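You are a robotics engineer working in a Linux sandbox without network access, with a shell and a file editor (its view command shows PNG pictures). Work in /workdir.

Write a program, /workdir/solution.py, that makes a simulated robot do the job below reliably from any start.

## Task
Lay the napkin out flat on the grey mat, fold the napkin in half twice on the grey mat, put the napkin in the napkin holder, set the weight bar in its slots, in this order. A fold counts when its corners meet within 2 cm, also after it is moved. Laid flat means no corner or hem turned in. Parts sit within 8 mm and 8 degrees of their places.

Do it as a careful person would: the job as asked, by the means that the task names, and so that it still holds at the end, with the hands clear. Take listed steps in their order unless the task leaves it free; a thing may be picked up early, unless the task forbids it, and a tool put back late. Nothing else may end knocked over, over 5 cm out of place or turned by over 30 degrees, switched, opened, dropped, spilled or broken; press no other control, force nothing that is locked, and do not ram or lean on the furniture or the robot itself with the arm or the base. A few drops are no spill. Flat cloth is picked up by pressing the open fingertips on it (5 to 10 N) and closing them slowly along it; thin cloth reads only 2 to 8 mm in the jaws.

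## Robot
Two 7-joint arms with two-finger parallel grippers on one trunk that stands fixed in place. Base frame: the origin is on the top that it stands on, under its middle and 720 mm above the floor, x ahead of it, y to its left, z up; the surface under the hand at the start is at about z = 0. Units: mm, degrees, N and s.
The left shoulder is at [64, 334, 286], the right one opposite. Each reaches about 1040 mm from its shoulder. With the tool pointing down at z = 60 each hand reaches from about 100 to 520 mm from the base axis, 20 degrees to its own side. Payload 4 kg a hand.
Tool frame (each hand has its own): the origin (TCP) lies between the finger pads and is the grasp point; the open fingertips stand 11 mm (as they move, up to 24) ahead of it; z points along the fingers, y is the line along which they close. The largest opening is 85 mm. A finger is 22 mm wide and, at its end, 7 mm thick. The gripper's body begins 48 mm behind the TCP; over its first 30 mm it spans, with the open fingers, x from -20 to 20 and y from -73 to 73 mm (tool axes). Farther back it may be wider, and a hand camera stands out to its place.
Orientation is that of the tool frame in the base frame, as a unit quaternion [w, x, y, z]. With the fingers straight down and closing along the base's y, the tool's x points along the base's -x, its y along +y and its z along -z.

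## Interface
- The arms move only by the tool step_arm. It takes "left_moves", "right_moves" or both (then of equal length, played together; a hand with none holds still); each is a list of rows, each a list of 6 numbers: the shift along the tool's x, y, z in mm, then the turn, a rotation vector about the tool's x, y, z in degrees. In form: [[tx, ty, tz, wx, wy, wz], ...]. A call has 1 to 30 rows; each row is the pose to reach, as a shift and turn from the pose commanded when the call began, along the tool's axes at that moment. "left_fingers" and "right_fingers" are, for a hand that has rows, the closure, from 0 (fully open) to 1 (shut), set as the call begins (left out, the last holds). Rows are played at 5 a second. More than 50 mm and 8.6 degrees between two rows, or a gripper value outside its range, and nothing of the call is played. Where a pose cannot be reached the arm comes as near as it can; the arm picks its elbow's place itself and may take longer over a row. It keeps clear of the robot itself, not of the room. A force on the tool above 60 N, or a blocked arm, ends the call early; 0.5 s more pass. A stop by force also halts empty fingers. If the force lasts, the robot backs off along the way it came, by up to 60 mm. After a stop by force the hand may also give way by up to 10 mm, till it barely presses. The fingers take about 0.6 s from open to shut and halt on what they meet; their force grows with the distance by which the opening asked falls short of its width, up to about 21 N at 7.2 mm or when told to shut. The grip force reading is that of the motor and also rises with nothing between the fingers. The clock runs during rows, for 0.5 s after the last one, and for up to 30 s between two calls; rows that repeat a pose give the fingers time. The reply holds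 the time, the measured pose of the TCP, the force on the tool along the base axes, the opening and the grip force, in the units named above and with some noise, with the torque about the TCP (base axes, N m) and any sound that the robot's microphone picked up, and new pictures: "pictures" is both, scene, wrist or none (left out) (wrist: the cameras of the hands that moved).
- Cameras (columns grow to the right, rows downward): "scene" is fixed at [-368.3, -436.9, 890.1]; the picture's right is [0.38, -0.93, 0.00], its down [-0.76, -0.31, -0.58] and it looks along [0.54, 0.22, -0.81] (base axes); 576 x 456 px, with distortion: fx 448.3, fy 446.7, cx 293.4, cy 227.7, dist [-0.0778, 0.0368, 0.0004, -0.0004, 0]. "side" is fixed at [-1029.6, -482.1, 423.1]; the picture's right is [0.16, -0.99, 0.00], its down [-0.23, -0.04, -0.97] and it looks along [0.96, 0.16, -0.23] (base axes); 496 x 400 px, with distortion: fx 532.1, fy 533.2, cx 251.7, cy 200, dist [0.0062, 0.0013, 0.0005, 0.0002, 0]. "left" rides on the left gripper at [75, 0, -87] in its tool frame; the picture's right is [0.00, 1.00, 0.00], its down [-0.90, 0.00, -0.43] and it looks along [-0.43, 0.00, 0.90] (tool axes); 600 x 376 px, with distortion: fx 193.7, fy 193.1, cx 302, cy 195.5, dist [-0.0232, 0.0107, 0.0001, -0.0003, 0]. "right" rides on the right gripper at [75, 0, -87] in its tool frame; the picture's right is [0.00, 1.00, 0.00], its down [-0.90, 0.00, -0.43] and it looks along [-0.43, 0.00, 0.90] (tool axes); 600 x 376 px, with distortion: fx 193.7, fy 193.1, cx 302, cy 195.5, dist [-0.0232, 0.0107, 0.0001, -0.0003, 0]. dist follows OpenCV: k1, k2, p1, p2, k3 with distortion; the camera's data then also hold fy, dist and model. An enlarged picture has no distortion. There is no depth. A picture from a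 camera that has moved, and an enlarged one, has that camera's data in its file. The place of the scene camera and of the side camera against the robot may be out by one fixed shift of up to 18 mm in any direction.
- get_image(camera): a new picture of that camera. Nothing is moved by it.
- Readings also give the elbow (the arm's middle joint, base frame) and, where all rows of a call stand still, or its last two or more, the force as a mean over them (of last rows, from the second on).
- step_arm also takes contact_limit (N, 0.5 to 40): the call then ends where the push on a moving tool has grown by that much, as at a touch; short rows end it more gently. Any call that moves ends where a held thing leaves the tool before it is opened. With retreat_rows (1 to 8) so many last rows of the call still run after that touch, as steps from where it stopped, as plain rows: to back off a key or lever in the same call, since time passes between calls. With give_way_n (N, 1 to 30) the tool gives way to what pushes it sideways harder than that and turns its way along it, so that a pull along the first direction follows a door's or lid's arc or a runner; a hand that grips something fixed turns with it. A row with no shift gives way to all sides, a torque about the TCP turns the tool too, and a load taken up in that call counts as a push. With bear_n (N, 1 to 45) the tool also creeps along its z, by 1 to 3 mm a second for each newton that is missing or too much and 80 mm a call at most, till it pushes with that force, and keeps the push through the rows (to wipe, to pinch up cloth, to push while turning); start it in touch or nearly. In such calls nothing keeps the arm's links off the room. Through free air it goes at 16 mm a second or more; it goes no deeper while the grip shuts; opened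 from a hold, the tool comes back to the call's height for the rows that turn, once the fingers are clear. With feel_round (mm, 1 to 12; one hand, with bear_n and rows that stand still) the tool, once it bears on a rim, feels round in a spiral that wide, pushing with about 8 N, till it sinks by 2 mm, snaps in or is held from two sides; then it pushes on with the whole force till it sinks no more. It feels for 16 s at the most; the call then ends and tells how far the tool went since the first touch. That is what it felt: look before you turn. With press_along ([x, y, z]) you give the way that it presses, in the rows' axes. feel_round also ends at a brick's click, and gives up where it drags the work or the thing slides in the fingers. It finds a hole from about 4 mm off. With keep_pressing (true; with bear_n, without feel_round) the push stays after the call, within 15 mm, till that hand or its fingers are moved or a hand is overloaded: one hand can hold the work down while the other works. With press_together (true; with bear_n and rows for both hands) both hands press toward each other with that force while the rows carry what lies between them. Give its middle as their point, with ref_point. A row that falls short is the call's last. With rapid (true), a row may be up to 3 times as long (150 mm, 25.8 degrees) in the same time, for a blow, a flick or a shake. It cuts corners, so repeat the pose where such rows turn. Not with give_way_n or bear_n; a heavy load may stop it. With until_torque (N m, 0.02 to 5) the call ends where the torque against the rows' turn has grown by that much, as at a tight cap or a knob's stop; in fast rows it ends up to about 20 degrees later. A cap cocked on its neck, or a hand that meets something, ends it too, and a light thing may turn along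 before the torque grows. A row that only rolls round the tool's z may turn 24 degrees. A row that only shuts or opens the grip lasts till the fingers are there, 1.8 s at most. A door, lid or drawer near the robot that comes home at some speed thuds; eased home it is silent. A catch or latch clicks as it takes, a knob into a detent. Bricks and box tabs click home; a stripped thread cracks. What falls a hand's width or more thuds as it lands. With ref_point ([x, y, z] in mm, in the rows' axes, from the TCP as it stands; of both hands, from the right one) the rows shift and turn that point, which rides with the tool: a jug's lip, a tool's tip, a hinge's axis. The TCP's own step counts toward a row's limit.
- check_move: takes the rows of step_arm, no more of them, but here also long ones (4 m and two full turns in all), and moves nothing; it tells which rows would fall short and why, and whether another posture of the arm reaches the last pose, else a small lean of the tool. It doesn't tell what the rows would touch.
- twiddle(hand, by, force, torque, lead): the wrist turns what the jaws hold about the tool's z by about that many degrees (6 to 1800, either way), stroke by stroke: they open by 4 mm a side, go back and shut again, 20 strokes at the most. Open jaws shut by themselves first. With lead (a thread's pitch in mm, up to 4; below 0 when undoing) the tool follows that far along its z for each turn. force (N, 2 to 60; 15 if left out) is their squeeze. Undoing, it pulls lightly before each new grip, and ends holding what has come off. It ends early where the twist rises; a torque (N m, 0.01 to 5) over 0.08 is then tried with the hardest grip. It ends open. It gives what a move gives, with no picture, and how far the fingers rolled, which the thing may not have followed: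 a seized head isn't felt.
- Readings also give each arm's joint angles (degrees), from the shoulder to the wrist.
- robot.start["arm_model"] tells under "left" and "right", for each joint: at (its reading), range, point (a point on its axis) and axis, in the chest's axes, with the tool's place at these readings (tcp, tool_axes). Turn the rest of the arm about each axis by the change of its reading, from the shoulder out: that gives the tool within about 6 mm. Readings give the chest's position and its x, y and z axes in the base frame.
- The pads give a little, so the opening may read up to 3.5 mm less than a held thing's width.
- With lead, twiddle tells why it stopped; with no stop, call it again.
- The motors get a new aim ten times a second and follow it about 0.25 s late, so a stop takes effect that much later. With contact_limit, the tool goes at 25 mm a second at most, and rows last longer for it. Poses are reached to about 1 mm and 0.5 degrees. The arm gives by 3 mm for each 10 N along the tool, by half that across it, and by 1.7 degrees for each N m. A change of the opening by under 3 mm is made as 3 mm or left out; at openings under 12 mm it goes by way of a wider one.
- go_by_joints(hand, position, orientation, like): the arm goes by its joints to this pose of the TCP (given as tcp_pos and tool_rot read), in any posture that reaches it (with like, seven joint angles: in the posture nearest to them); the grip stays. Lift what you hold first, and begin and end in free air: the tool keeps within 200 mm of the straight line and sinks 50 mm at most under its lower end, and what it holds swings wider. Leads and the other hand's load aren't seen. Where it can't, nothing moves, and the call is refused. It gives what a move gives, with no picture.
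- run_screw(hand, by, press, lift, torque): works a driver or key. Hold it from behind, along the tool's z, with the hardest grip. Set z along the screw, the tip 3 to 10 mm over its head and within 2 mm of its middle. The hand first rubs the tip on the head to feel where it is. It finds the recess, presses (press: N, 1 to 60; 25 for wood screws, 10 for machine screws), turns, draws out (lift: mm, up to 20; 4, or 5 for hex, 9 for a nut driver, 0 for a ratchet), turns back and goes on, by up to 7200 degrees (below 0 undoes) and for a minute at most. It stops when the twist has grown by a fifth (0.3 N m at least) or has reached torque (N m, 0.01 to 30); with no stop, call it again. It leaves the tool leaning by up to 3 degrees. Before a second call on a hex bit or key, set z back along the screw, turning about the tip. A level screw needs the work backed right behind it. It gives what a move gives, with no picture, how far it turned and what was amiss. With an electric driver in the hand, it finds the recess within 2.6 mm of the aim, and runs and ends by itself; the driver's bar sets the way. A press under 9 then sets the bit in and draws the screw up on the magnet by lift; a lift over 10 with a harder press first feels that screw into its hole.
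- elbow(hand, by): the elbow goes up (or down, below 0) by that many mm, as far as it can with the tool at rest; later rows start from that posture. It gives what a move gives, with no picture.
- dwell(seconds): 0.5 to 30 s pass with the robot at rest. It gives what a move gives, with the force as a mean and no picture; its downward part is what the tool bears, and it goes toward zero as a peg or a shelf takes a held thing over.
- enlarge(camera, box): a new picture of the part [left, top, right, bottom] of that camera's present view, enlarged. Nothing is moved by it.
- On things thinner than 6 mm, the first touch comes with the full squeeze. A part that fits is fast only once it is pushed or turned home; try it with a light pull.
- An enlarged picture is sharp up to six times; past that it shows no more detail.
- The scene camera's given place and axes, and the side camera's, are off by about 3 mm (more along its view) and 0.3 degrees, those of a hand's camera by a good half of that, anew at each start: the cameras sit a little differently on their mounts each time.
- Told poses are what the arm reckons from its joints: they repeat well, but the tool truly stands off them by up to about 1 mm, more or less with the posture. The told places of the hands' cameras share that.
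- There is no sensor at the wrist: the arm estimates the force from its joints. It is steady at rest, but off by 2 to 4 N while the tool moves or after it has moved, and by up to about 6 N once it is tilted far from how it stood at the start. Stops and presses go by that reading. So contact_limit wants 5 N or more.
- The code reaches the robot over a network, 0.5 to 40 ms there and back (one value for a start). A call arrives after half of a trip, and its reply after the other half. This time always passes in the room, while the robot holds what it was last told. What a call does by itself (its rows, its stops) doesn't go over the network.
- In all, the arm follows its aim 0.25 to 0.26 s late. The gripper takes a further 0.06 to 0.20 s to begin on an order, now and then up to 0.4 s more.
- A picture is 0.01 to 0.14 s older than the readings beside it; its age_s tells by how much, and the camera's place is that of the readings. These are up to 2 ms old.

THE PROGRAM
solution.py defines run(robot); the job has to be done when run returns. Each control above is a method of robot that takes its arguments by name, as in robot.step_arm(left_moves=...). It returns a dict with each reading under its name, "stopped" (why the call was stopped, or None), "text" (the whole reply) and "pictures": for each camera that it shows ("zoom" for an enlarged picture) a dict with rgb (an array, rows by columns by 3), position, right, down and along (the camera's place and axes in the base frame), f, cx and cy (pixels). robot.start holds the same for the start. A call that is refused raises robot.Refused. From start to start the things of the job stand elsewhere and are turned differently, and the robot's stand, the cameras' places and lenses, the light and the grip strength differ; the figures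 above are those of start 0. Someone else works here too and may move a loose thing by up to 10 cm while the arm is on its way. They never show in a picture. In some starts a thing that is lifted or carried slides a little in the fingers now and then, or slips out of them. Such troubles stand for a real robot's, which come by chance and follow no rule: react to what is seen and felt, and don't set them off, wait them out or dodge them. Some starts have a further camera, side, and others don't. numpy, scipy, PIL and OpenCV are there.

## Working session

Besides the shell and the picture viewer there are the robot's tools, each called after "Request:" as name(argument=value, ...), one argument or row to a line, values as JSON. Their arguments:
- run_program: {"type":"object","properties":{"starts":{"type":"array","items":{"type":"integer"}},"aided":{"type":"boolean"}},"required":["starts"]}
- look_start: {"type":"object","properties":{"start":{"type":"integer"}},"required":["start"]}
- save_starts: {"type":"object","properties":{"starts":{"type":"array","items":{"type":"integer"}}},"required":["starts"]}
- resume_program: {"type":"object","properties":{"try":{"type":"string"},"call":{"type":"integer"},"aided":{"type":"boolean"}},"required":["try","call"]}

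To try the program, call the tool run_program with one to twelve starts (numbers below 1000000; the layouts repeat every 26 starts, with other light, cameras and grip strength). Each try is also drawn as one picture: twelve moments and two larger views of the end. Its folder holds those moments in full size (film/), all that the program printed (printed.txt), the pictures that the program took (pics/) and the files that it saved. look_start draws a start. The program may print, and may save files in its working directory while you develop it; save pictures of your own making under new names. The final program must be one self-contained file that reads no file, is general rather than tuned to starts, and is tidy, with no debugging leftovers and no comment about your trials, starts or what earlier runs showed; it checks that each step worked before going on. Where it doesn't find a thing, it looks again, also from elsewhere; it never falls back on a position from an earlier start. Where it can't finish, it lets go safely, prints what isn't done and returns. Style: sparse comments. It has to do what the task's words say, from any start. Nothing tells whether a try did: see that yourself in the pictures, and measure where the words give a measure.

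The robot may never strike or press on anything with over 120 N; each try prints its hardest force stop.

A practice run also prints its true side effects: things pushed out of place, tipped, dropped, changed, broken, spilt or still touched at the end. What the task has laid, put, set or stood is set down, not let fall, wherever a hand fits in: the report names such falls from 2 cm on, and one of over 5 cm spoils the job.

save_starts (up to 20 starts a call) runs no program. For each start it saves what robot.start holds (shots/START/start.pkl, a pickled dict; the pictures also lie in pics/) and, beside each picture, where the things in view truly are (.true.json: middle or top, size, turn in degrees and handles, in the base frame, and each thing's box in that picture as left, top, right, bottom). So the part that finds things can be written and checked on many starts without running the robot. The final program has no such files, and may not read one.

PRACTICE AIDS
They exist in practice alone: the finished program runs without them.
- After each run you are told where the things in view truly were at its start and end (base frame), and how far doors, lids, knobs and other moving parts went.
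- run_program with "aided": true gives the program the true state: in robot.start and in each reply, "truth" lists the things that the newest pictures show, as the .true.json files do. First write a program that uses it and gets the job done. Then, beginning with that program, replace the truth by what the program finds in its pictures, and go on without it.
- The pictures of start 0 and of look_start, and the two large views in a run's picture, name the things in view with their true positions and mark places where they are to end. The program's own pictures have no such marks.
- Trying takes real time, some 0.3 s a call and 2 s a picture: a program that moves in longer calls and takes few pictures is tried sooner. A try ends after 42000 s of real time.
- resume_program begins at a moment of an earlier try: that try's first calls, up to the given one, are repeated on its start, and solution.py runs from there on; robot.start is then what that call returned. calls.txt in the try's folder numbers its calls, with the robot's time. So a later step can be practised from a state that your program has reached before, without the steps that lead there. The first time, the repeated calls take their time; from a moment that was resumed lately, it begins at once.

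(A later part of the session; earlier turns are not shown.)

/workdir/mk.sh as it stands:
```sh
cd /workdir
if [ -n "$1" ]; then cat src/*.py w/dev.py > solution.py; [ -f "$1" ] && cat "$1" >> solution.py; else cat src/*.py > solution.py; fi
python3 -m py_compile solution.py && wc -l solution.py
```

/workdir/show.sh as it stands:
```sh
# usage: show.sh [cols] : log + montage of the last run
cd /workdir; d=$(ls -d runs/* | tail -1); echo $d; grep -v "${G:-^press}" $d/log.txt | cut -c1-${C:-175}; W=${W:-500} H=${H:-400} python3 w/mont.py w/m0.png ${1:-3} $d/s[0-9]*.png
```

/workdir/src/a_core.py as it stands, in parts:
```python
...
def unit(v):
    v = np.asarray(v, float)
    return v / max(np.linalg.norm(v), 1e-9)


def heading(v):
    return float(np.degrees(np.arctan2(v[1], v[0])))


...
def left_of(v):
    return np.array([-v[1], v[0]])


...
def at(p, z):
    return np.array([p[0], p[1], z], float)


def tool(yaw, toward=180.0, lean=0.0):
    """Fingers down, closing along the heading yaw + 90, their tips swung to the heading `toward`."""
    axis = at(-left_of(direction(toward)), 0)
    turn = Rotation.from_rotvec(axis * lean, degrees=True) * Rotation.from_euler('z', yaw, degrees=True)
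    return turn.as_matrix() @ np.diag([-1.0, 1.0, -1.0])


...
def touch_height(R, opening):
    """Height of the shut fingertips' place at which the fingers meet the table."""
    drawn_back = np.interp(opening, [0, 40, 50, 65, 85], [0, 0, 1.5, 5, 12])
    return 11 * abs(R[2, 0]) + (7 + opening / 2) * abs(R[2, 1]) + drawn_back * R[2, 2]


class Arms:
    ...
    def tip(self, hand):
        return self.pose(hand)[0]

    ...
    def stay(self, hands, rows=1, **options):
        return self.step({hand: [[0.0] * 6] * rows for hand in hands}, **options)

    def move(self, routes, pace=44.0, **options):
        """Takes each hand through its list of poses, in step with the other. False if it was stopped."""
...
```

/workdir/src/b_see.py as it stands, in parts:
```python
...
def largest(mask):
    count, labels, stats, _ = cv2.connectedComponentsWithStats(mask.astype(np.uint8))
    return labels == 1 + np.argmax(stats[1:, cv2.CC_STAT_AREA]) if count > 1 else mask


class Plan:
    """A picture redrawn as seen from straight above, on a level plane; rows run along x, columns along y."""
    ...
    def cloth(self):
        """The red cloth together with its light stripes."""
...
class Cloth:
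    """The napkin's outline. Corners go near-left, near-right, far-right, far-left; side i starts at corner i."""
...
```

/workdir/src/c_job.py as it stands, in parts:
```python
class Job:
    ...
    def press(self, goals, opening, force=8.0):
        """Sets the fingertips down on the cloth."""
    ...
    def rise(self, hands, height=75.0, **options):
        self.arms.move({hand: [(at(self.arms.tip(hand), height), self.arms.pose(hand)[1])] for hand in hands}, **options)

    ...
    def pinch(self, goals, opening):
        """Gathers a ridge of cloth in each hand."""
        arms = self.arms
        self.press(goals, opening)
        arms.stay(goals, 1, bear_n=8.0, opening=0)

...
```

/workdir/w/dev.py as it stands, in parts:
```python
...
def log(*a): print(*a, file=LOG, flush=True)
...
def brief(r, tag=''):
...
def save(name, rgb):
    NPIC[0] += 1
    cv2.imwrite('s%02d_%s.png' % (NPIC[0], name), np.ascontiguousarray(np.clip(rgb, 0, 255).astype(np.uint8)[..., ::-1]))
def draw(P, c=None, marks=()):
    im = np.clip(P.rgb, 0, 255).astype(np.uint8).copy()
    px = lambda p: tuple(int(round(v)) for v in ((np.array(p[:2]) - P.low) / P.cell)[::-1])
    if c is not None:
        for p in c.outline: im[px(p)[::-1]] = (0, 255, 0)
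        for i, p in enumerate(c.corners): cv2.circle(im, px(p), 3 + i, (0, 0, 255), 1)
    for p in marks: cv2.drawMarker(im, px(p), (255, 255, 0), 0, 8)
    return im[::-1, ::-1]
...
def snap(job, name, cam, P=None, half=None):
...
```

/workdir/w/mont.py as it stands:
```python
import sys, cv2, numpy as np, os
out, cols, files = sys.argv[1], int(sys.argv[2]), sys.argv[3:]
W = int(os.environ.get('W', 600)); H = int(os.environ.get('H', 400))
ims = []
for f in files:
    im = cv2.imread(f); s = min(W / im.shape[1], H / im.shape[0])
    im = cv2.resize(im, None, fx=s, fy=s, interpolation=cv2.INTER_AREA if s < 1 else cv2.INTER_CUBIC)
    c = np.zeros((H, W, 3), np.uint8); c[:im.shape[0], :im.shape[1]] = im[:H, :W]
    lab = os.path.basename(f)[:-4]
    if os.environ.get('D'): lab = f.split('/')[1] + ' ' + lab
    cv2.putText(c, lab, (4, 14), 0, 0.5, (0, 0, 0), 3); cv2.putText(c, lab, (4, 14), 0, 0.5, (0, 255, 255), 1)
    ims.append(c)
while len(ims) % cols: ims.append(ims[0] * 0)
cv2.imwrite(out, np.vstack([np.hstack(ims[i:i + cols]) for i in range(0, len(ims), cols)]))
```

View /workdir/w/m0.png

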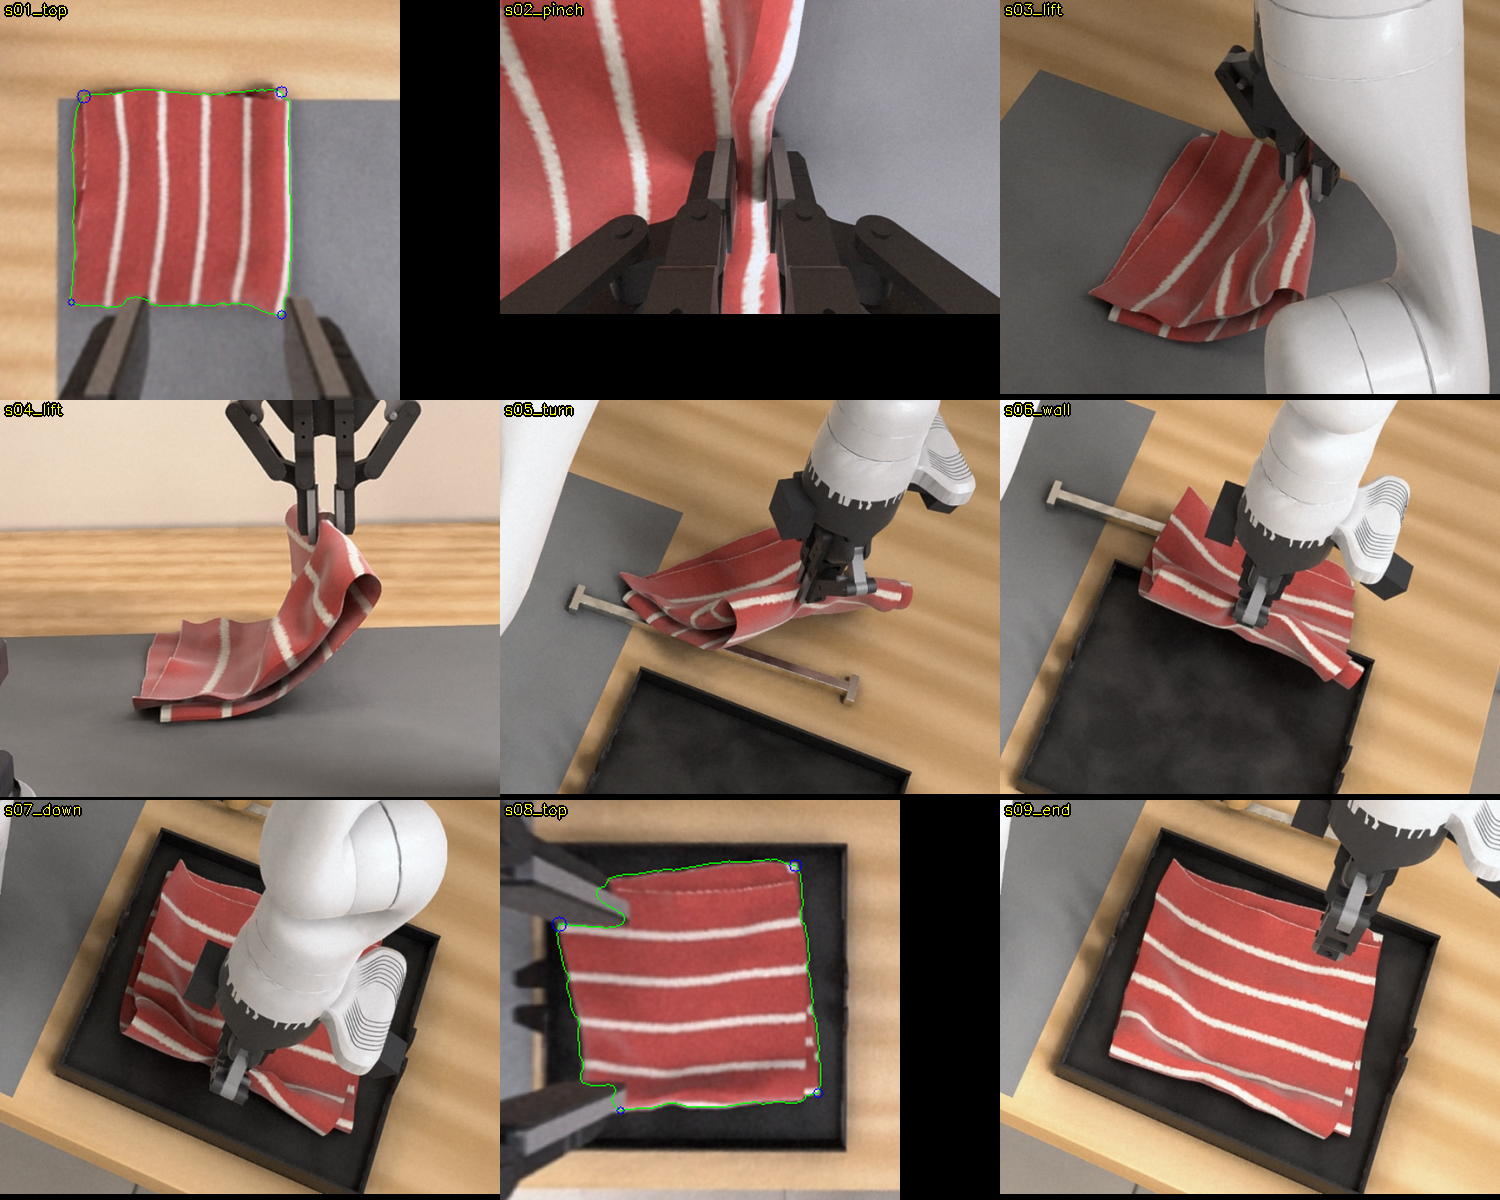

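```bash
cd /workdir && tail -27 runs/054_start12/calls.txt | head -8 && cat > w/e1.py <<'EOF'
def run(robot):
    job=Job(robot); arms=job.arms
    op=72
    p=np.array([322.,-124+14]); R=tool(90)
    arms.move({'right':[(at(p,60),R)]},opening=op)
    job.pinch({'right':(p,R)},op)
    snap(job,'pinch','right',arms.tip('right'),100)
    arms.move({'right':[(at(p+[0,-15],45),R)]},pace=20)
    arms.move({'right':[(at(p+[0,-80],85),R)]},pace=25)
    snap(job,'lift','scene',arms.tip('right')+[0,40,-40],170)
    snap(job,'lift','side',arms.tip('right')+[0,40,-40],170)
    arms.move({'right':[((340,-400,85),tool(90)),((338,-510,85),tool(70)),((305,-585,85),tool(35))]},pace=35)
    arms.move({'right':[((240,-606,85),tool(5)),((170,-592,80),tool(-3))]},pace=30)
    snap(job,'wall','scene',arms.tip('right')+[40,0,-40],220)
    arms.move({'right':[((90,-582,55),tool(0,90,0)),((22,-580,12),tool(0,90,3))]},pace=25)
    snap(job,'down','scene',(100,-580,10),200)
    arms.stay(['right'],1,opening=op)
    arms.move({'right':[((22,-580,60),tool(0,90,3)),((120,-600,220),tool(0,90,0))]},pictures='wrist',opening=85)
    plan=Plan(arms.now['pictures']['right'],(-60,-740),(260,-420),8.0,1.0); c=Cloth(plan,largest(plan.cloth()))
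    log(c.corners.round().tolist()); save('top',draw(plan,c))
    snap(job,'end','scene',(100,-580,10),200)
EOF
sh mk.sh w/e1.py
```

```text
86 117.1 s enlarge
87 118.8 s step_arm
88 119.9 s step_arm
89 120.8 s step_arm
90 121.8 s step_arm
91 124.6 s step_arm
92 126.0 s step_arm
93 127.8 s step_arm
585 solution.py
```

Request:
resume_program(
  try="054_start12",
  call=91,
  aided=true,
)

```text
start 12: the program ran to its end; ended at 152 s after 20 calls; force stops 0; side effects: none; picture: runs/055_start12/film.png
truly, at the start (base frame, mm): napkin middle [193.0, -150.0, 11.0], its own corners [[129.0, 37.0, 1.0], [25.0, -216.0, 1.0], [153.0, -303.0, 2.0], [294.0, -48.0, 3.0]], 53% lying open; grey mat top [182.0, -180.0, 0.0], turned -90.0 degrees; napkin holder top [100.0, -580.0, 4.0], turned -90.0 degrees; weight bar middle [278.0, -510.0, 17.0], turned 93.0 degrees; napkin holder middle [100.0, -580.0, 21.0], turned -90.0 degrees
truly, at the end (base frame, mm): napkin middle [107.0, -582.0, 15.0], its own corners [[214.0, -616.0, 18.0], [146.0, -676.0, 6.0], [200.0, -619.0, 9.0], [208.0, -615.0, 12.0]], 20% lying open; grey mat top [182.0, -180.0, 0.0], turned -90.0 degrees; napkin holder top [100.0, -580.0, 4.0], turned -90.0 degrees; weight bar middle [278.0, -510.0, 17.0], turned 93.0 degrees; napkin holder middle [100.0, -580.0, 21.0], turned -90.0 degrees
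```

```bash
cd /workdir && G=xxx sh show.sh 4
```

```text
runs/055_start12
run:12           t127.5 r17 l[399,250,301] F[0,1,0] w42.4 r[322,-110,60] F[-2,1,1] w72.0 | [[415,54,1],[415,54,11],[409,60,1],[412,51,2]] 0.27 25.0
press:3          t128.7 r20 l[399,250,301] F[0,1,0] w42.4 r[322,-110,-6] F[1,1,6] w72.4 | [[415,55,1],[416,50,12],[409,60,1],[412,51,2]] 0.26 22.0
press:2          t129.6 r24 l[399,250,301] F[0,1,0] w42.4 r[322,-110,-6] F[1,1,8] w72.8 | [[415,55,1],[416,50,12],[409,60,1],[412,51,2]] 0.26 24.0
pinch:1          t135.1 r58 l[399,250,301] F[0,1,0] w42.4 r[322,-110,3] F[0,-2,7] w7.6 | [[416,53,1],[419,33,12],[412,55,2],[413,49,2]] 0.23 35.0
run:3            t136.2 r65 l[399,250,301] F[0,1,0] w42.4 r[322,-125,42] F[1,2,0] w3.6 | [[417,27,1],[418,4,11],[412,28,2],[414,23,2]] 0.22 68.0
run:4            t137.5 r71 l[399,250,301] F[0,1,0] w42.4 r[321,-190,86] F[-1,3,-2] w3.6 | [[415,-69,1],[408,-93,8],[410,-67,2],[411,-72,2]] 0.18 111.0
run:16           t141.5 r92 l[399,249,301] F[0,1,0] w42.4 r[307,-585,86] F[0,1,-1] w3.6 | [[449,-531,1],[431,-547,6],[446,-527,2],[445,-531,2]] 0.16 112.0
run:7            t144.1 r106 l[399,250,301] F[0,1,0] w42.4 r[171,-593,80] F[-1,-1,0] w2.8 | [[333,-627,1],[286,-667,2],[330,-624,2],[329,-626,2]] 0.17 106.0
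run:8            t146.3 r119 l[399,250,301] F[0,1,0] w42.4 r[23,-579,15] F[6,0,9] w2.8 | [[214,-616,18],[146,-675,7],[200,-619,9],[208,-615,12]] 0.19 50.0
run:1            t149.6 r134 l[399,250,301] F[0,1,0] w42.4 r[23,-578,17] F[0,0,1] w72.8 | [[214,-616,18],[146,-676,6],[200,-619,9],[208,-615,12]] 0.2 48.0
run:6            t151.6 r136 l[399,250,301] F[0,1,0] w42.4 r[119,-601,216] F[-1,-1,-1] w85.2 | [[214,-616,18],[146,-676,6],[200,-619,9],[208,-615,12]] 0.2 48.0
[[26.0, -505.0], [21.0, -653.0], [218.0, -617.0], [196.0, -513.0]]
```

View /workdir/w/m0.png

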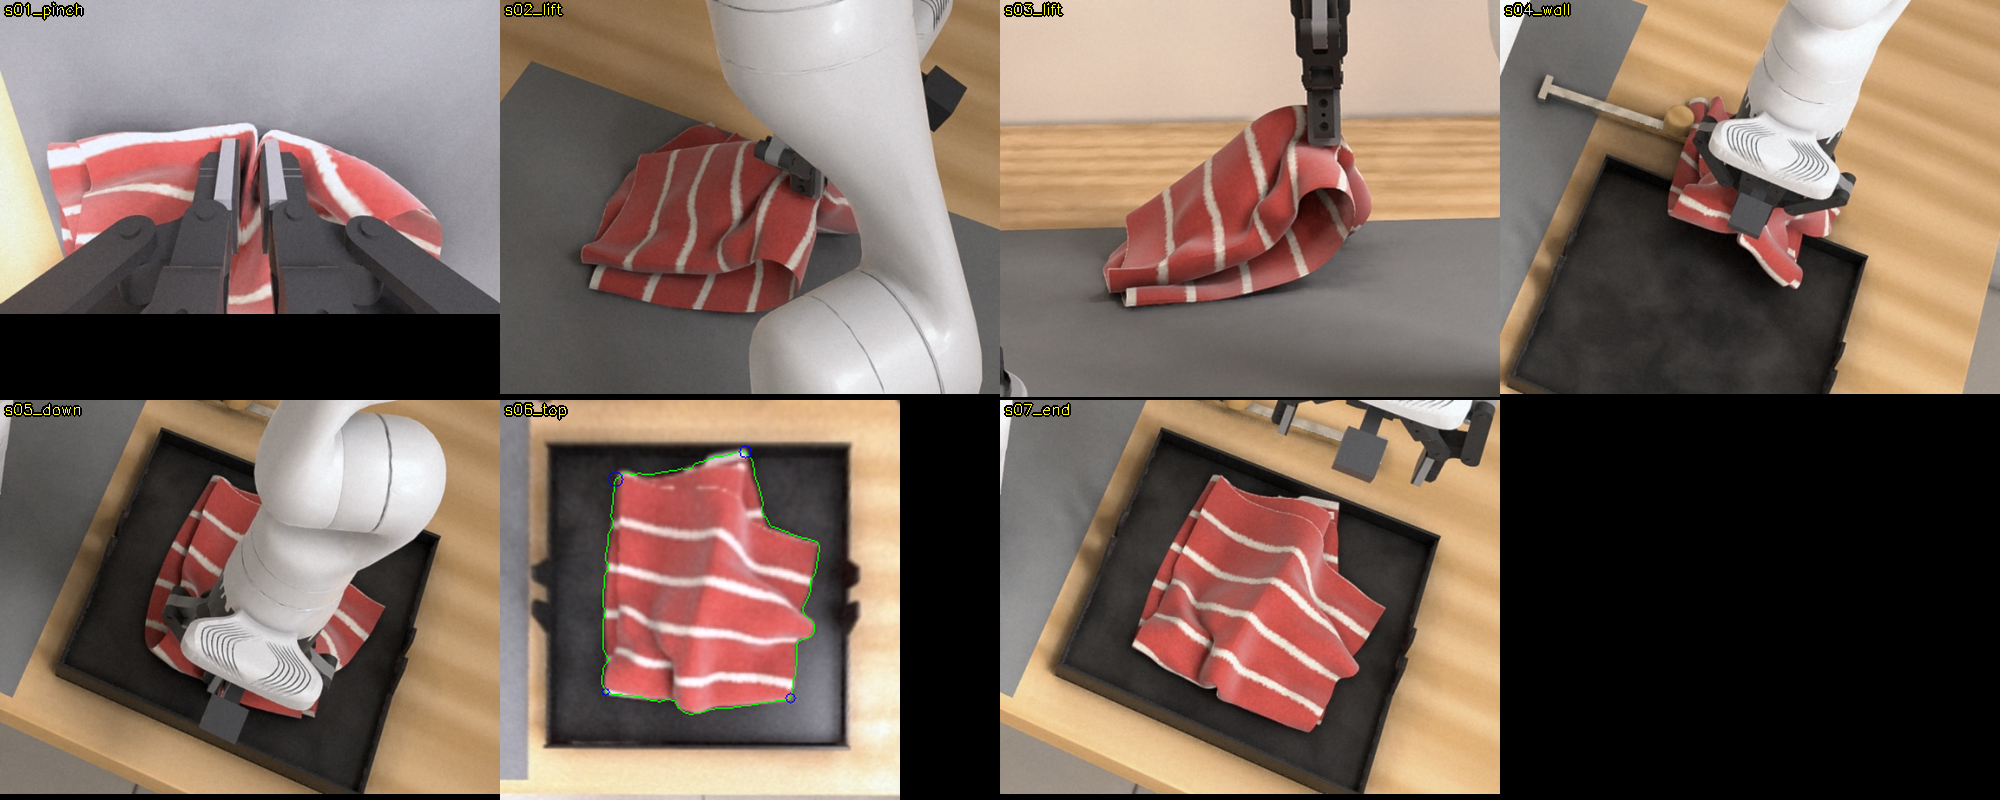

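```bash
cd /workdir && cat > w/e1.py <<'EOF'
SPAN=20; TILT=2.5; EXTRA=9
def run(robot):
    job=Job(robot); arms=job.arms
    op=SPAN+EXTRA
    p=np.array([322.,-124+SPAN-op/2]); R=tool(179.9,90,TILT)
    arms.move({'right':[(at(p,60),R)]},opening=op)
    if SPAN==20: snap(job,'tube','side',(230,-110,15),45)
    job.pinch({'right':(p,R)},op)
    snap(job,'pinch','right',arms.tip('right'),50)
    arms.move({'right':[(at(p+[0,-10],50),tool(179.9))]},pace=20)
    arms.move({'right':[(at(p+[0,-70],90),tool(179.9)),(at(p+[0,-140],85),tool(179.9))]},pace=35)
    snap(job,'lift','right',arms.tip('right'),50)
    arms.move({'right':[(at(p+[0,-200],55),tool(179.9)),(at(p+[0,-240],25),tool(179.9))]},pace=25)
    arms.stay(['right'],1,opening=50)
    job.rise(['right'],120)
    snap(job,'end','side',(230,-300,15),130)
EOF
sh mk.sh w/e1.py; cat > brief.sh <<'EOF'
# usage: brief.sh N : short logs + montage of the last N runs
cd /workdir; ds=$(ls -d runs/* | tail -$1); for d in $ds; do echo $d; grep -v "${G:-^press}" $d/log.txt | sed -E 's/ t[0-9.]+ r[0-9]+ l\[[^]]*\] F\[[^]]*\] w[0-9.]+//' | cut -c1-150; done
W=${W:-400} H=${H:-300} python3 w/mont.py w/m0.png ${2:-4} $(for d in $ds; do ls $d/s[0-9]*.png; done)
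EOF
```

```text
580 solution.py
```

Request:
resume_program(
  try="054_start12",
  call=91,
  aided=true,
)

```text
start 12: the program ran to its end; ended at 138 s after 17 calls; force stops 0; side effects: none; picture: runs/056_start12/film.png
truly, at the start (base frame, mm): napkin middle [193.0, -150.0, 11.0], its own corners [[129.0, 37.0, 1.0], [25.0, -216.0, 1.0], [153.0, -303.0, 2.0], [294.0, -48.0, 3.0]], 53% lying open; grey mat top [182.0, -180.0, 0.0], turned -90.0 degrees; napkin holder top [100.0, -580.0, 4.0], turned -90.0 degrees; weight bar middle [278.0, -510.0, 17.0], turned 93.0 degrees; napkin holder middle [100.0, -580.0, 21.0], turned -90.0 degrees
truly, at the end (base frame, mm): napkin middle [322.0, -290.0, 4.0], its own corners [[407.0, -193.0, 1.0], [404.0, -207.0, 10.0], [399.0, -193.0, 2.0], [405.0, -197.0, 2.0]], 25% lying open; grey mat top [182.0, -180.0, 0.0], turned -90.0 degrees; napkin holder top [100.0, -580.0, 4.0], turned -90.0 degrees; weight bar middle [278.0, -510.0, 17.0], turned 93.0 degrees; napkin holder middle [100.0, -580.0, 21.0], turned -90.0 degrees; fittings case leaflet middle [404.0, -480.0, -172.0], turned -90.0 degrees
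```

```bash
cd /workdir && sed -i 's/^SPAN=20;/SPAN=27;/' w/e1.py && sh mk.sh w/e1.py
```

```text
580 solution.py
```

Request:
resume_program(
  try="054_start12",
  call=91,
  aided=true,
)

```text
start 12: the program ran to its end; ended at 138 s after 15 calls; force stops 0; side effects: none; picture: runs/057_start12/film.png
truly, at the start (base frame, mm): napkin middle [193.0, -150.0, 11.0], its own corners [[129.0, 37.0, 1.0], [25.0, -216.0, 1.0], [153.0, -303.0, 2.0], [294.0, -48.0, 3.0]], 53% lying open; grey mat top [182.0, -180.0, 0.0], turned -90.0 degrees; napkin holder top [100.0, -580.0, 4.0], turned -90.0 degrees; weight bar middle [278.0, -510.0, 17.0], turned 93.0 degrees; napkin holder middle [100.0, -580.0, 21.0], turned -90.0 degrees
truly, at the end (base frame, mm): napkin middle [319.0, -291.0, 4.0], its own corners [[398.0, -192.0, 1.0], [400.0, -204.0, 10.0], [392.0, -188.0, 1.0], [396.0, -196.0, 2.0]], 26% lying open; grey mat top [182.0, -180.0, 0.0], turned -90.0 degrees; napkin holder top [100.0, -580.0, 4.0], turned -90.0 degrees; weight bar middle [278.0, -510.0, 17.0], turned 93.0 degrees; napkin holder middle [100.0, -580.0, 21.0], turned -90.0 degrees; fittings case leaflet middle [404.0, -480.0, -172.0], turned -90.0 degrees
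```

```bash
cd /workdir && sed -i 's/^SPAN=27;/SPAN=42;/' w/e1.py && sh mk.sh w/e1.py
```

```text
580 solution.py
```

Request:
resume_program(
  try="054_start12",
  call=91,
  aided=true,
)

```text
start 12: the program ran to its end; ended at 139 s after 16 calls; force stops 0; side effects: none; picture: runs/058_start12/film.png
truly, at the start (base frame, mm): napkin middle [193.0, -150.0, 11.0], its own corners [[129.0, 37.0, 1.0], [25.0, -216.0, 1.0], [153.0, -303.0, 2.0], [294.0, -48.0, 3.0]], 53% lying open; grey mat top [182.0, -180.0, 0.0], turned -90.0 degrees; napkin holder top [100.0, -580.0, 4.0], turned -90.0 degrees; weight bar middle [278.0, -510.0, 17.0], turned 93.0 degrees; napkin holder middle [100.0, -580.0, 21.0], turned -90.0 degrees
truly, at the end (base frame, mm): napkin middle [322.0, -288.0, 4.0], its own corners [[412.0, -190.0, 1.0], [409.0, -213.0, 11.0], [402.0, -197.0, 3.0], [410.0, -199.0, 2.0]], 26% lying open; grey mat top [182.0, -180.0, 0.0], turned -90.0 degrees; napkin holder top [100.0, -580.0, 4.0], turned -90.0 degrees; weight bar middle [278.0, -510.0, 17.0], turned 93.0 degrees; napkin holder middle [100.0, -580.0, 21.0], turned -90.0 degrees; fittings case leaflet middle [404.0, -480.0, -172.0], turned -90.0 degrees
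```

```bash
cd /workdir && sh brief.sh 3 4
```

```text
runs/056_start12
run:4            r[322,-119,60] F[0,0,1] w28.8 | [[415,54,1],[415,54,11],[409,60,1],[412,51,2]] 0.27 25.0
pinch:1          r[323,-118,2] F[-2,0,10] w2.4 | [[415,51,1],[412,38,11],[407,53,2],[412,48,2]] 0.24 47.0
run:3            r[322,-128,47] F[0,0,-2] w2.0 | [[411,25,1],[407,11,11],[402,25,2],[408,22,2]] 0.22 74.0
run:6            r[321,-258,85] F[-1,-1,0] w2.0 | [[410,-134,1],[406,-148,10],[401,-133,2],[407,-137,2]] 0.18 104.0
run:5            r[322,-359,25] F[0,1,-1] w2.0 | [[407,-193,1],[404,-208,11],[399,-193,2],[405,-197,2]] 0.23 51.0
run:1            r[323,-359,26] F[0,0,-1] w50.4 | [[407,-193,1],[404,-207,10],[399,-193,2],[405,-197,2]] 0.25 33.0
rise:3           r[323,-359,120] F[-1,2,-2] w50.4 | [[407,-193,1],[404,-207,10],[399,-193,2],[405,-197,2]] 0.25 33.0
runs/057_start12
run:4            r[322,-115,60] F[-1,1,1] w36.0 | [[415,54,1],[415,54,11],[409,60,1],[412,51,2]] 0.27 25.0
pinch:1          r[324,-113,2] F[0,1,9] w12.0 | [[414,52,1],[414,46,11],[407,57,1],[411,48,2]] 0.25 27.0
run:3            r[320,-126,45] F[0,-2,-1] w6.4 | [[407,22,1],[407,9,12],[401,26,1],[404,18,2]] 0.22 68.0
run:6            r[323,-254,86] F[0,0,-1] w6.4 | [[395,-128,1],[396,-141,12],[388,-124,1],[393,-131,2]] 0.19 107.0
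run:5            r[322,-354,25] F[1,0,0] w6.4 | [[398,-192,1],[400,-206,11],[392,-189,1],[396,-196,2]] 0.23 50.0
run:1            r[322,-354,25] F[1,1,0] w50.4 | [[398,-192,1],[400,-204,10],[392,-188,1],[396,-196,2]] 0.26 28.0
rise:3           r[322,-355,120] F[0,0,0] w50.4 | [[398,-192,1],[400,-204,10],[392,-188,1],[396,-196,2]] 0.26 28.0
runs/058_start12
run:4            r[322,-108,60] F[0,1,1] w50.8 | [[415,54,1],[415,54,11],[409,60,1],[412,51,2]] 0.27 25.0
pinch:1          r[323,-106,2] F[1,-2,8] w3.2 | [[418,41,1],[417,29,12],[410,45,1],[415,38,2]] 0.24 31.0
run:3            r[321,-118,46] F[-1,1,-1] w3.2 | [[416,23,1],[412,3,12],[405,19,3],[413,17,2]] 0.22 75.0
run:6            r[321,-247,85] F[1,0,0] w3.2 | [[411,-134,1],[408,-154,11],[401,-138,3],[409,-141,2]] 0.18 114.0
run:5            r[322,-347,25] F[-1,-1,0] w3.2 | [[412,-190,1],[409,-214,12],[402,-197,3],[410,-199,2]] 0.24 54.0
run:1            r[322,-347,25] F[-1,-1,0] w50.4 | [[412,-190,1],[409,-213,11],[402,-197,3],[410,-199,2]] 0.26 29.0
rise:3           r[322,-348,121] F[0,0,0] w50.4 | [[412,-190,1],[409,-213,11],[402,-197,3],[410,-199,2]] 0.26 29.0
```

View /workdir/w/m0.png

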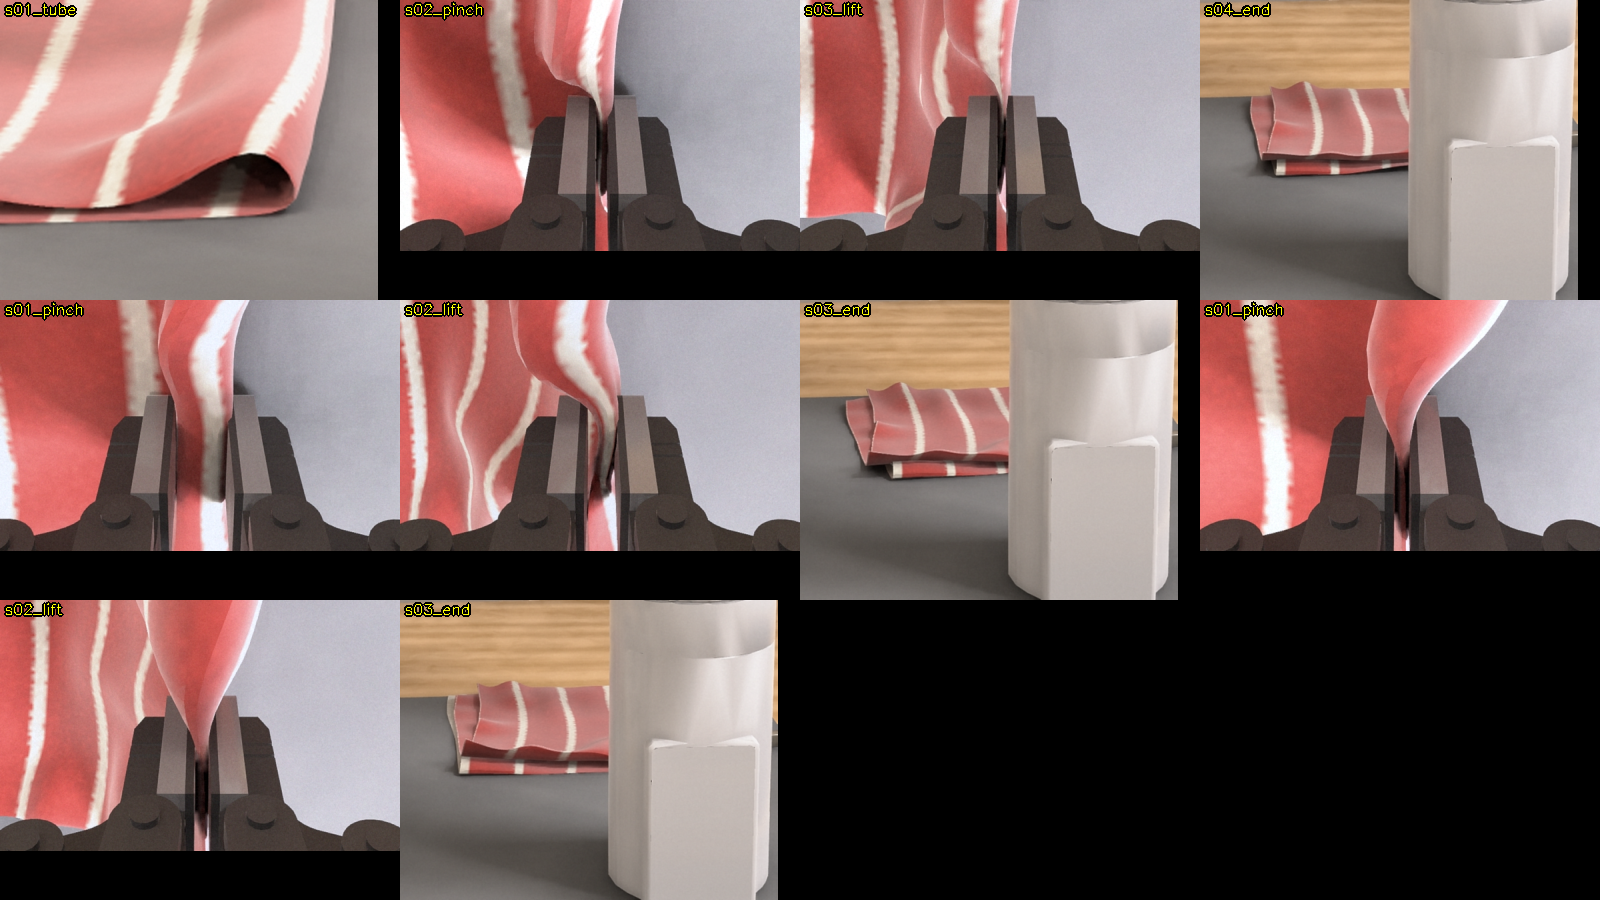

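```bash
cd /workdir && tail -14 runs/056_start12/calls.txt | head -8 && cat > w/e1.py <<'EOF'
def stroke(job, pins, onward, yaws, widths=(20,35,50,62,74,85), gap=3.5):
    arms=job.arms
    def goals(w):
        tilt=np.degrees(np.arcsin(gap/(w+7)))
        return {hand:(p+w/2*onward, tool(yaws[hand], heading(onward), tilt)) for hand,p in pins.items()}
    w=widths[0]
    arms.move({h:[(at(p,40),R)] for h,(p,R) in goals(w).items()},opening=w)
    job.press(goals(w),w,6)
    fl={h:arms.tip(h)[2]-touch_height(R,w) for h,(p,R) in goals(w).items()}
    for w in widths[1:]:
        arms.move({h:[(at(p,fl[h]+touch_height(R,w)-0.5),R)] for h,(p,R) in goals(w).items()},opening=w)
    job.rise(pins,40)
def run(robot):
    job=Job(robot); arms=job.arms
    R=tool(179.9)
    arms.move({'right':[((322,-270,80),R),((330,-300,50),R),((340,-335,18),R),((350,-375,9),R),((352,-390,5),R)]},pace=20)
    snap(job,'down','right',arms.tip('right'),70)
    arms.stay(['right'],1,opening=25)
    arms.move({'right':[((352,-390,60),R),((380,-320,200),R)]},pictures='wrist',opening=85)
    plan=Plan(arms.now['pictures']['right'],(180,-460),(520,-140),4.0,1.0); c=Cloth(plan,largest(plan.cloth()))
    log(c.corners.round().tolist()); save('top',draw(plan,c))
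    a,b=c.square[2],c.square[3]; way=unit(b-a)
    for d in (8,75):
        stroke(job,{'right':a+d*way+14*left_of(way)},way,{'right':heading(way)+90},widths=(15,40,62,85))
    arms.move({'right':[((380,-320,200),R)]},pictures='wrist',opening=85)
    plan=Plan(arms.now['pictures']['right'],(180,-460),(520,-140),4.0,1.0); c=Cloth(plan,largest(plan.cloth()))
    log(c.corners.round().tolist()); save('top',draw(plan,c))
EOF
sh mk.sh w/e1.py
```

```text
95 127.2 s step_arm
96 128.1 s step_arm
97 129.0 s step_arm
98 130.1 s step_arm
99 130.1 s get_image
100 130.2 s enlarge
101 131.3 s step_arm
102 133.0 s step_arm
591 solution.py
```

Request:
resume_program(
  try="056_start12",
  call=102,
  aided=true,
)

```text
start 12: the program ran to its end; ended at 156 s after 20 calls; force stops 0; side effects: none; picture: runs/059_start12/film.png
truly, at the start (base frame, mm): napkin middle [193.0, -150.0, 11.0], its own corners [[129.0, 37.0, 1.0], [25.0, -216.0, 1.0], [153.0, -303.0, 2.0], [294.0, -48.0, 3.0]], 53% lying open; grey mat top [182.0, -180.0, 0.0], turned -90.0 degrees; napkin holder top [100.0, -580.0, 4.0], turned -90.0 degrees; weight bar middle [278.0, -510.0, 17.0], turned 93.0 degrees; napkin holder middle [100.0, -580.0, 21.0], turned -90.0 degrees
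truly, at the end (base frame, mm): napkin middle [349.0, -311.0, 4.0], its own corners [[430.0, -213.0, 1.0], [429.0, -224.0, 13.0], [422.0, -213.0, 3.0], [428.0, -216.0, 2.0]], 25% lying open; grey mat top [182.0, -180.0, 0.0], turned -90.0 degrees; napkin holder top [100.0, -580.0, 4.0], turned -90.0 degrees; weight bar middle [278.0, -510.0, 17.0], turned 93.0 degrees; napkin holder middle [100.0, -580.0, 21.0], turned -90.0 degrees
```

```bash
cd /workdir && sh brief.sh 1 3
```

```text
runs/059_start12
run:11           r[351,-390,6] F[1,3,2] w2.0 | [[429,-212,1],[427,-228,11],[421,-214,3],[427,-216,2]] 0.24 43.0
run:1            r[351,-390,6] F[1,3,0] w25.2 | [[429,-212,1],[427,-227,10],[420,-213,3],[427,-215,2]] 0.24 40.0
run:6            r[381,-320,200] F[1,0,0] w84.8 | [[429,-212,1],[427,-227,10],[421,-213,3],[427,-215,2]] 0.25 38.0
[[238.0, -222.0], [261.0, -405.0], [443.0, -391.0], [429.0, -212.0]]
stroke:5         r[432,-382,39] F[0,-1,0] w14.8 | [[429,-212,1],[427,-227,10],[421,-213,3],[427,-215,2]] 0.25 38.0
stroke:1         r[431,-370,2] F[1,0,4] w40.8 | [[429,-212,1],[427,-227,10],[421,-213,3],[427,-215,2]] 0.25 38.0
stroke:1         r[429,-360,-1] F[0,0,3] w62.0 | [[429,-212,1],[427,-227,10],[421,-213,3],[427,-216,2]] 0.25 37.0
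stroke:1         r[428,-347,-9] F[0,-2,3] w85.2 | [[429,-212,1],[427,-227,10],[421,-213,3],[427,-216,2]] 0.25 38.0
rise:2           r[428,-347,39] F[-1,2,0] w85.2 | [[429,-212,1],[427,-227,10],[421,-213,3],[427,-216,2]] 0.25 38.0
stroke:1         r[425,-316,40] F[0,1,0] w14.4 | [[429,-212,1],[427,-227,10],[421,-213,3],[427,-216,2]] 0.25 38.0
stroke:1         r[424,-303,3] F[1,-1,5] w40.8 | [[429,-212,1],[428,-226,10],[421,-213,3],[427,-215,2]] 0.25 38.0
stroke:1         r[422,-294,-1] F[0,-3,4] w62.4 | [[432,-215,1],[428,-228,14],[423,-215,3],[430,-218,2]] 0.25 38.0
stroke:1         r[420,-281,-9] F[1,0,3] w85.2 | [[431,-213,1],[428,-222,10],[422,-213,3],[428,-216,2]] 0.25 38.0
rise:2           r[420,-280,40] F[-2,0,-1] w85.2 | [[430,-213,1],[429,-224,13],[422,-213,3],[428,-216,2]] 0.25 38.0
run:4            r[380,-320,200] F[1,-1,2] w85.2 | [[430,-213,1],[429,-224,13],[422,-213,3],[428,-216,2]] 0.25 38.0
[[240.0, -222.0], [264.0, -408.0], [447.0, -393.0], [431.0, -213.0]]
```

View /workdir/w/m0.png

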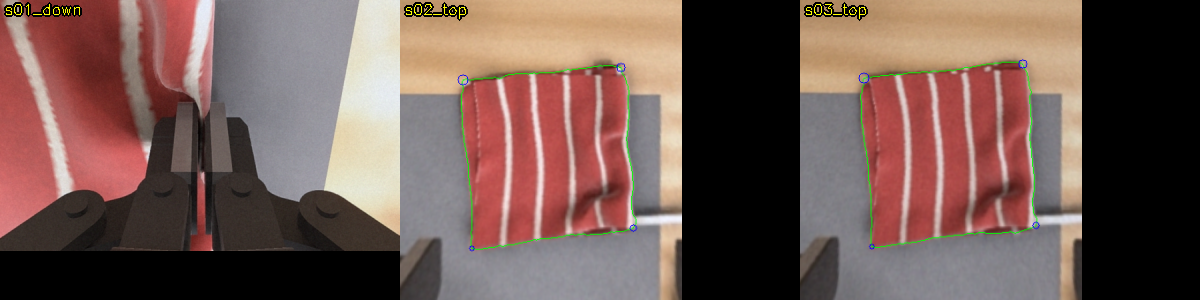

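```bash
cd /workdir && tail -2 runs/059_start12/calls.txt && cat > w/e1.py <<'EOF'
def tuck(job, hem, way, yaw, start=22, end=6, gap=2.5):
    arms=job.arms
    def goal(w):
        return hem-(w/2)*way, tool(yaw, heading(-way), np.degrees(np.arcsin(gap/(w+7))))
    p,R=goal(start)
    arms.move({'right':[(at(p,40),R)]},opening=start)
    job.press({'right':(p,R)},start,7)
    snap(job,'set','right',arms.tip('right'),45)
    fl=arms.tip('right')[2]-touch_height(R,start)
    for w in (14,end):
        p,R=goal(w)
        arms.move({'right':[(at(p,fl+touch_height(R,w)),R)]},opening=w)
    snap(job,'shut','right',arms.tip('right'),45)
    job.rise(['right'],50)
    snap(job,'up','right',at(hem,3),45)
def run(robot):
    job=Job(robot); arms=job.arms
    a,b=np.array([447.,-393]),np.array([431.,-213]); way=unit(b-a)
    tuck(job,b+13*left_of(way)+1.5*way,way,heading(way)+90)
EOF
sh mk.sh w/e1.py
```

```text
121 154.5 s step_arm
122 155.8 s step_arm
583 solution.py
```

Request:
resume_program(
  try="059_start12",
  call=122,
  aided=true,
)

```text
start 12: the program ran to its end; ended at 163 s after 12 calls; force stops 0; side effects: none; picture: runs/060_start12/film.png
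truly, at the start (base frame, mm): napkin middle [193.0, -150.0, 11.0], its own corners [[129.0, 37.0, 1.0], [25.0, -216.0, 1.0], [153.0, -303.0, 2.0], [294.0, -48.0, 3.0]], 53% lying open; grey mat top [182.0, -180.0, 0.0], turned -90.0 degrees; napkin holder top [100.0, -580.0, 4.0], turned -90.0 degrees; weight bar middle [278.0, -510.0, 17.0], turned 93.0 degrees; napkin holder middle [100.0, -580.0, 21.0], turned -90.0 degrees
truly, at the end (base frame, mm): napkin middle [350.0, -309.0, 4.0], its own corners [[431.0, -210.0, 1.0], [429.0, -210.0, 14.0], [422.0, -210.0, 2.0], [429.0, -214.0, 2.0]], 25% lying open; grey mat top [182.0, -180.0, 0.0], turned -90.0 degrees; napkin holder top [100.0, -580.0, 4.0], turned -90.0 degrees; weight bar middle [278.0, -510.0, 17.0], turned 93.0 degrees; fittings case leaflet middle [404.0, -480.0, -172.0], turned -90.0 degrees; plate rack leaflet middle [404.0, 120.0, -172.0], turned -90.0 degrees
```

```bash
cd /workdir && G=xxx W=500 H=320 sh brief.sh 1 3
```

```text
runs/060_start12
tuck:5           r[418,-224,40] F[0,-1,0] w22.0 | [[430,-213,1],[429,-224,13],[422,-213,3],[428,-216,2]] 0.25 38.0
press:2          r[418,-224,2] F[1,0,1] w22.0 | [[431,-213,1],[428,-222,8],[423,-213,2],[429,-216,1]] 0.25 38.0
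press:2          r[418,-224,2] F[1,0,7] w22.4 | [[431,-213,0],[429,-222,7],[423,-213,1],[429,-216,1]] 0.25 38.0
tuck:1           r[419,-221,3] F[0,-2,7] w12.4 | [[432,-214,0],[429,-214,7],[424,-214,1],[430,-217,1]] 0.25 38.0
tuck:1           r[418,-216,2] F[-1,-3,7] w6.0 | [[431,-211,0],[426,-211,10],[423,-212,1],[429,-215,1]] 0.25 39.0
rise:2           r[417,-215,47] F[0,-2,-1] w5.2 | [[431,-210,1],[429,-210,14],[422,-210,2],[429,-214,2]] 0.25 38.0
```

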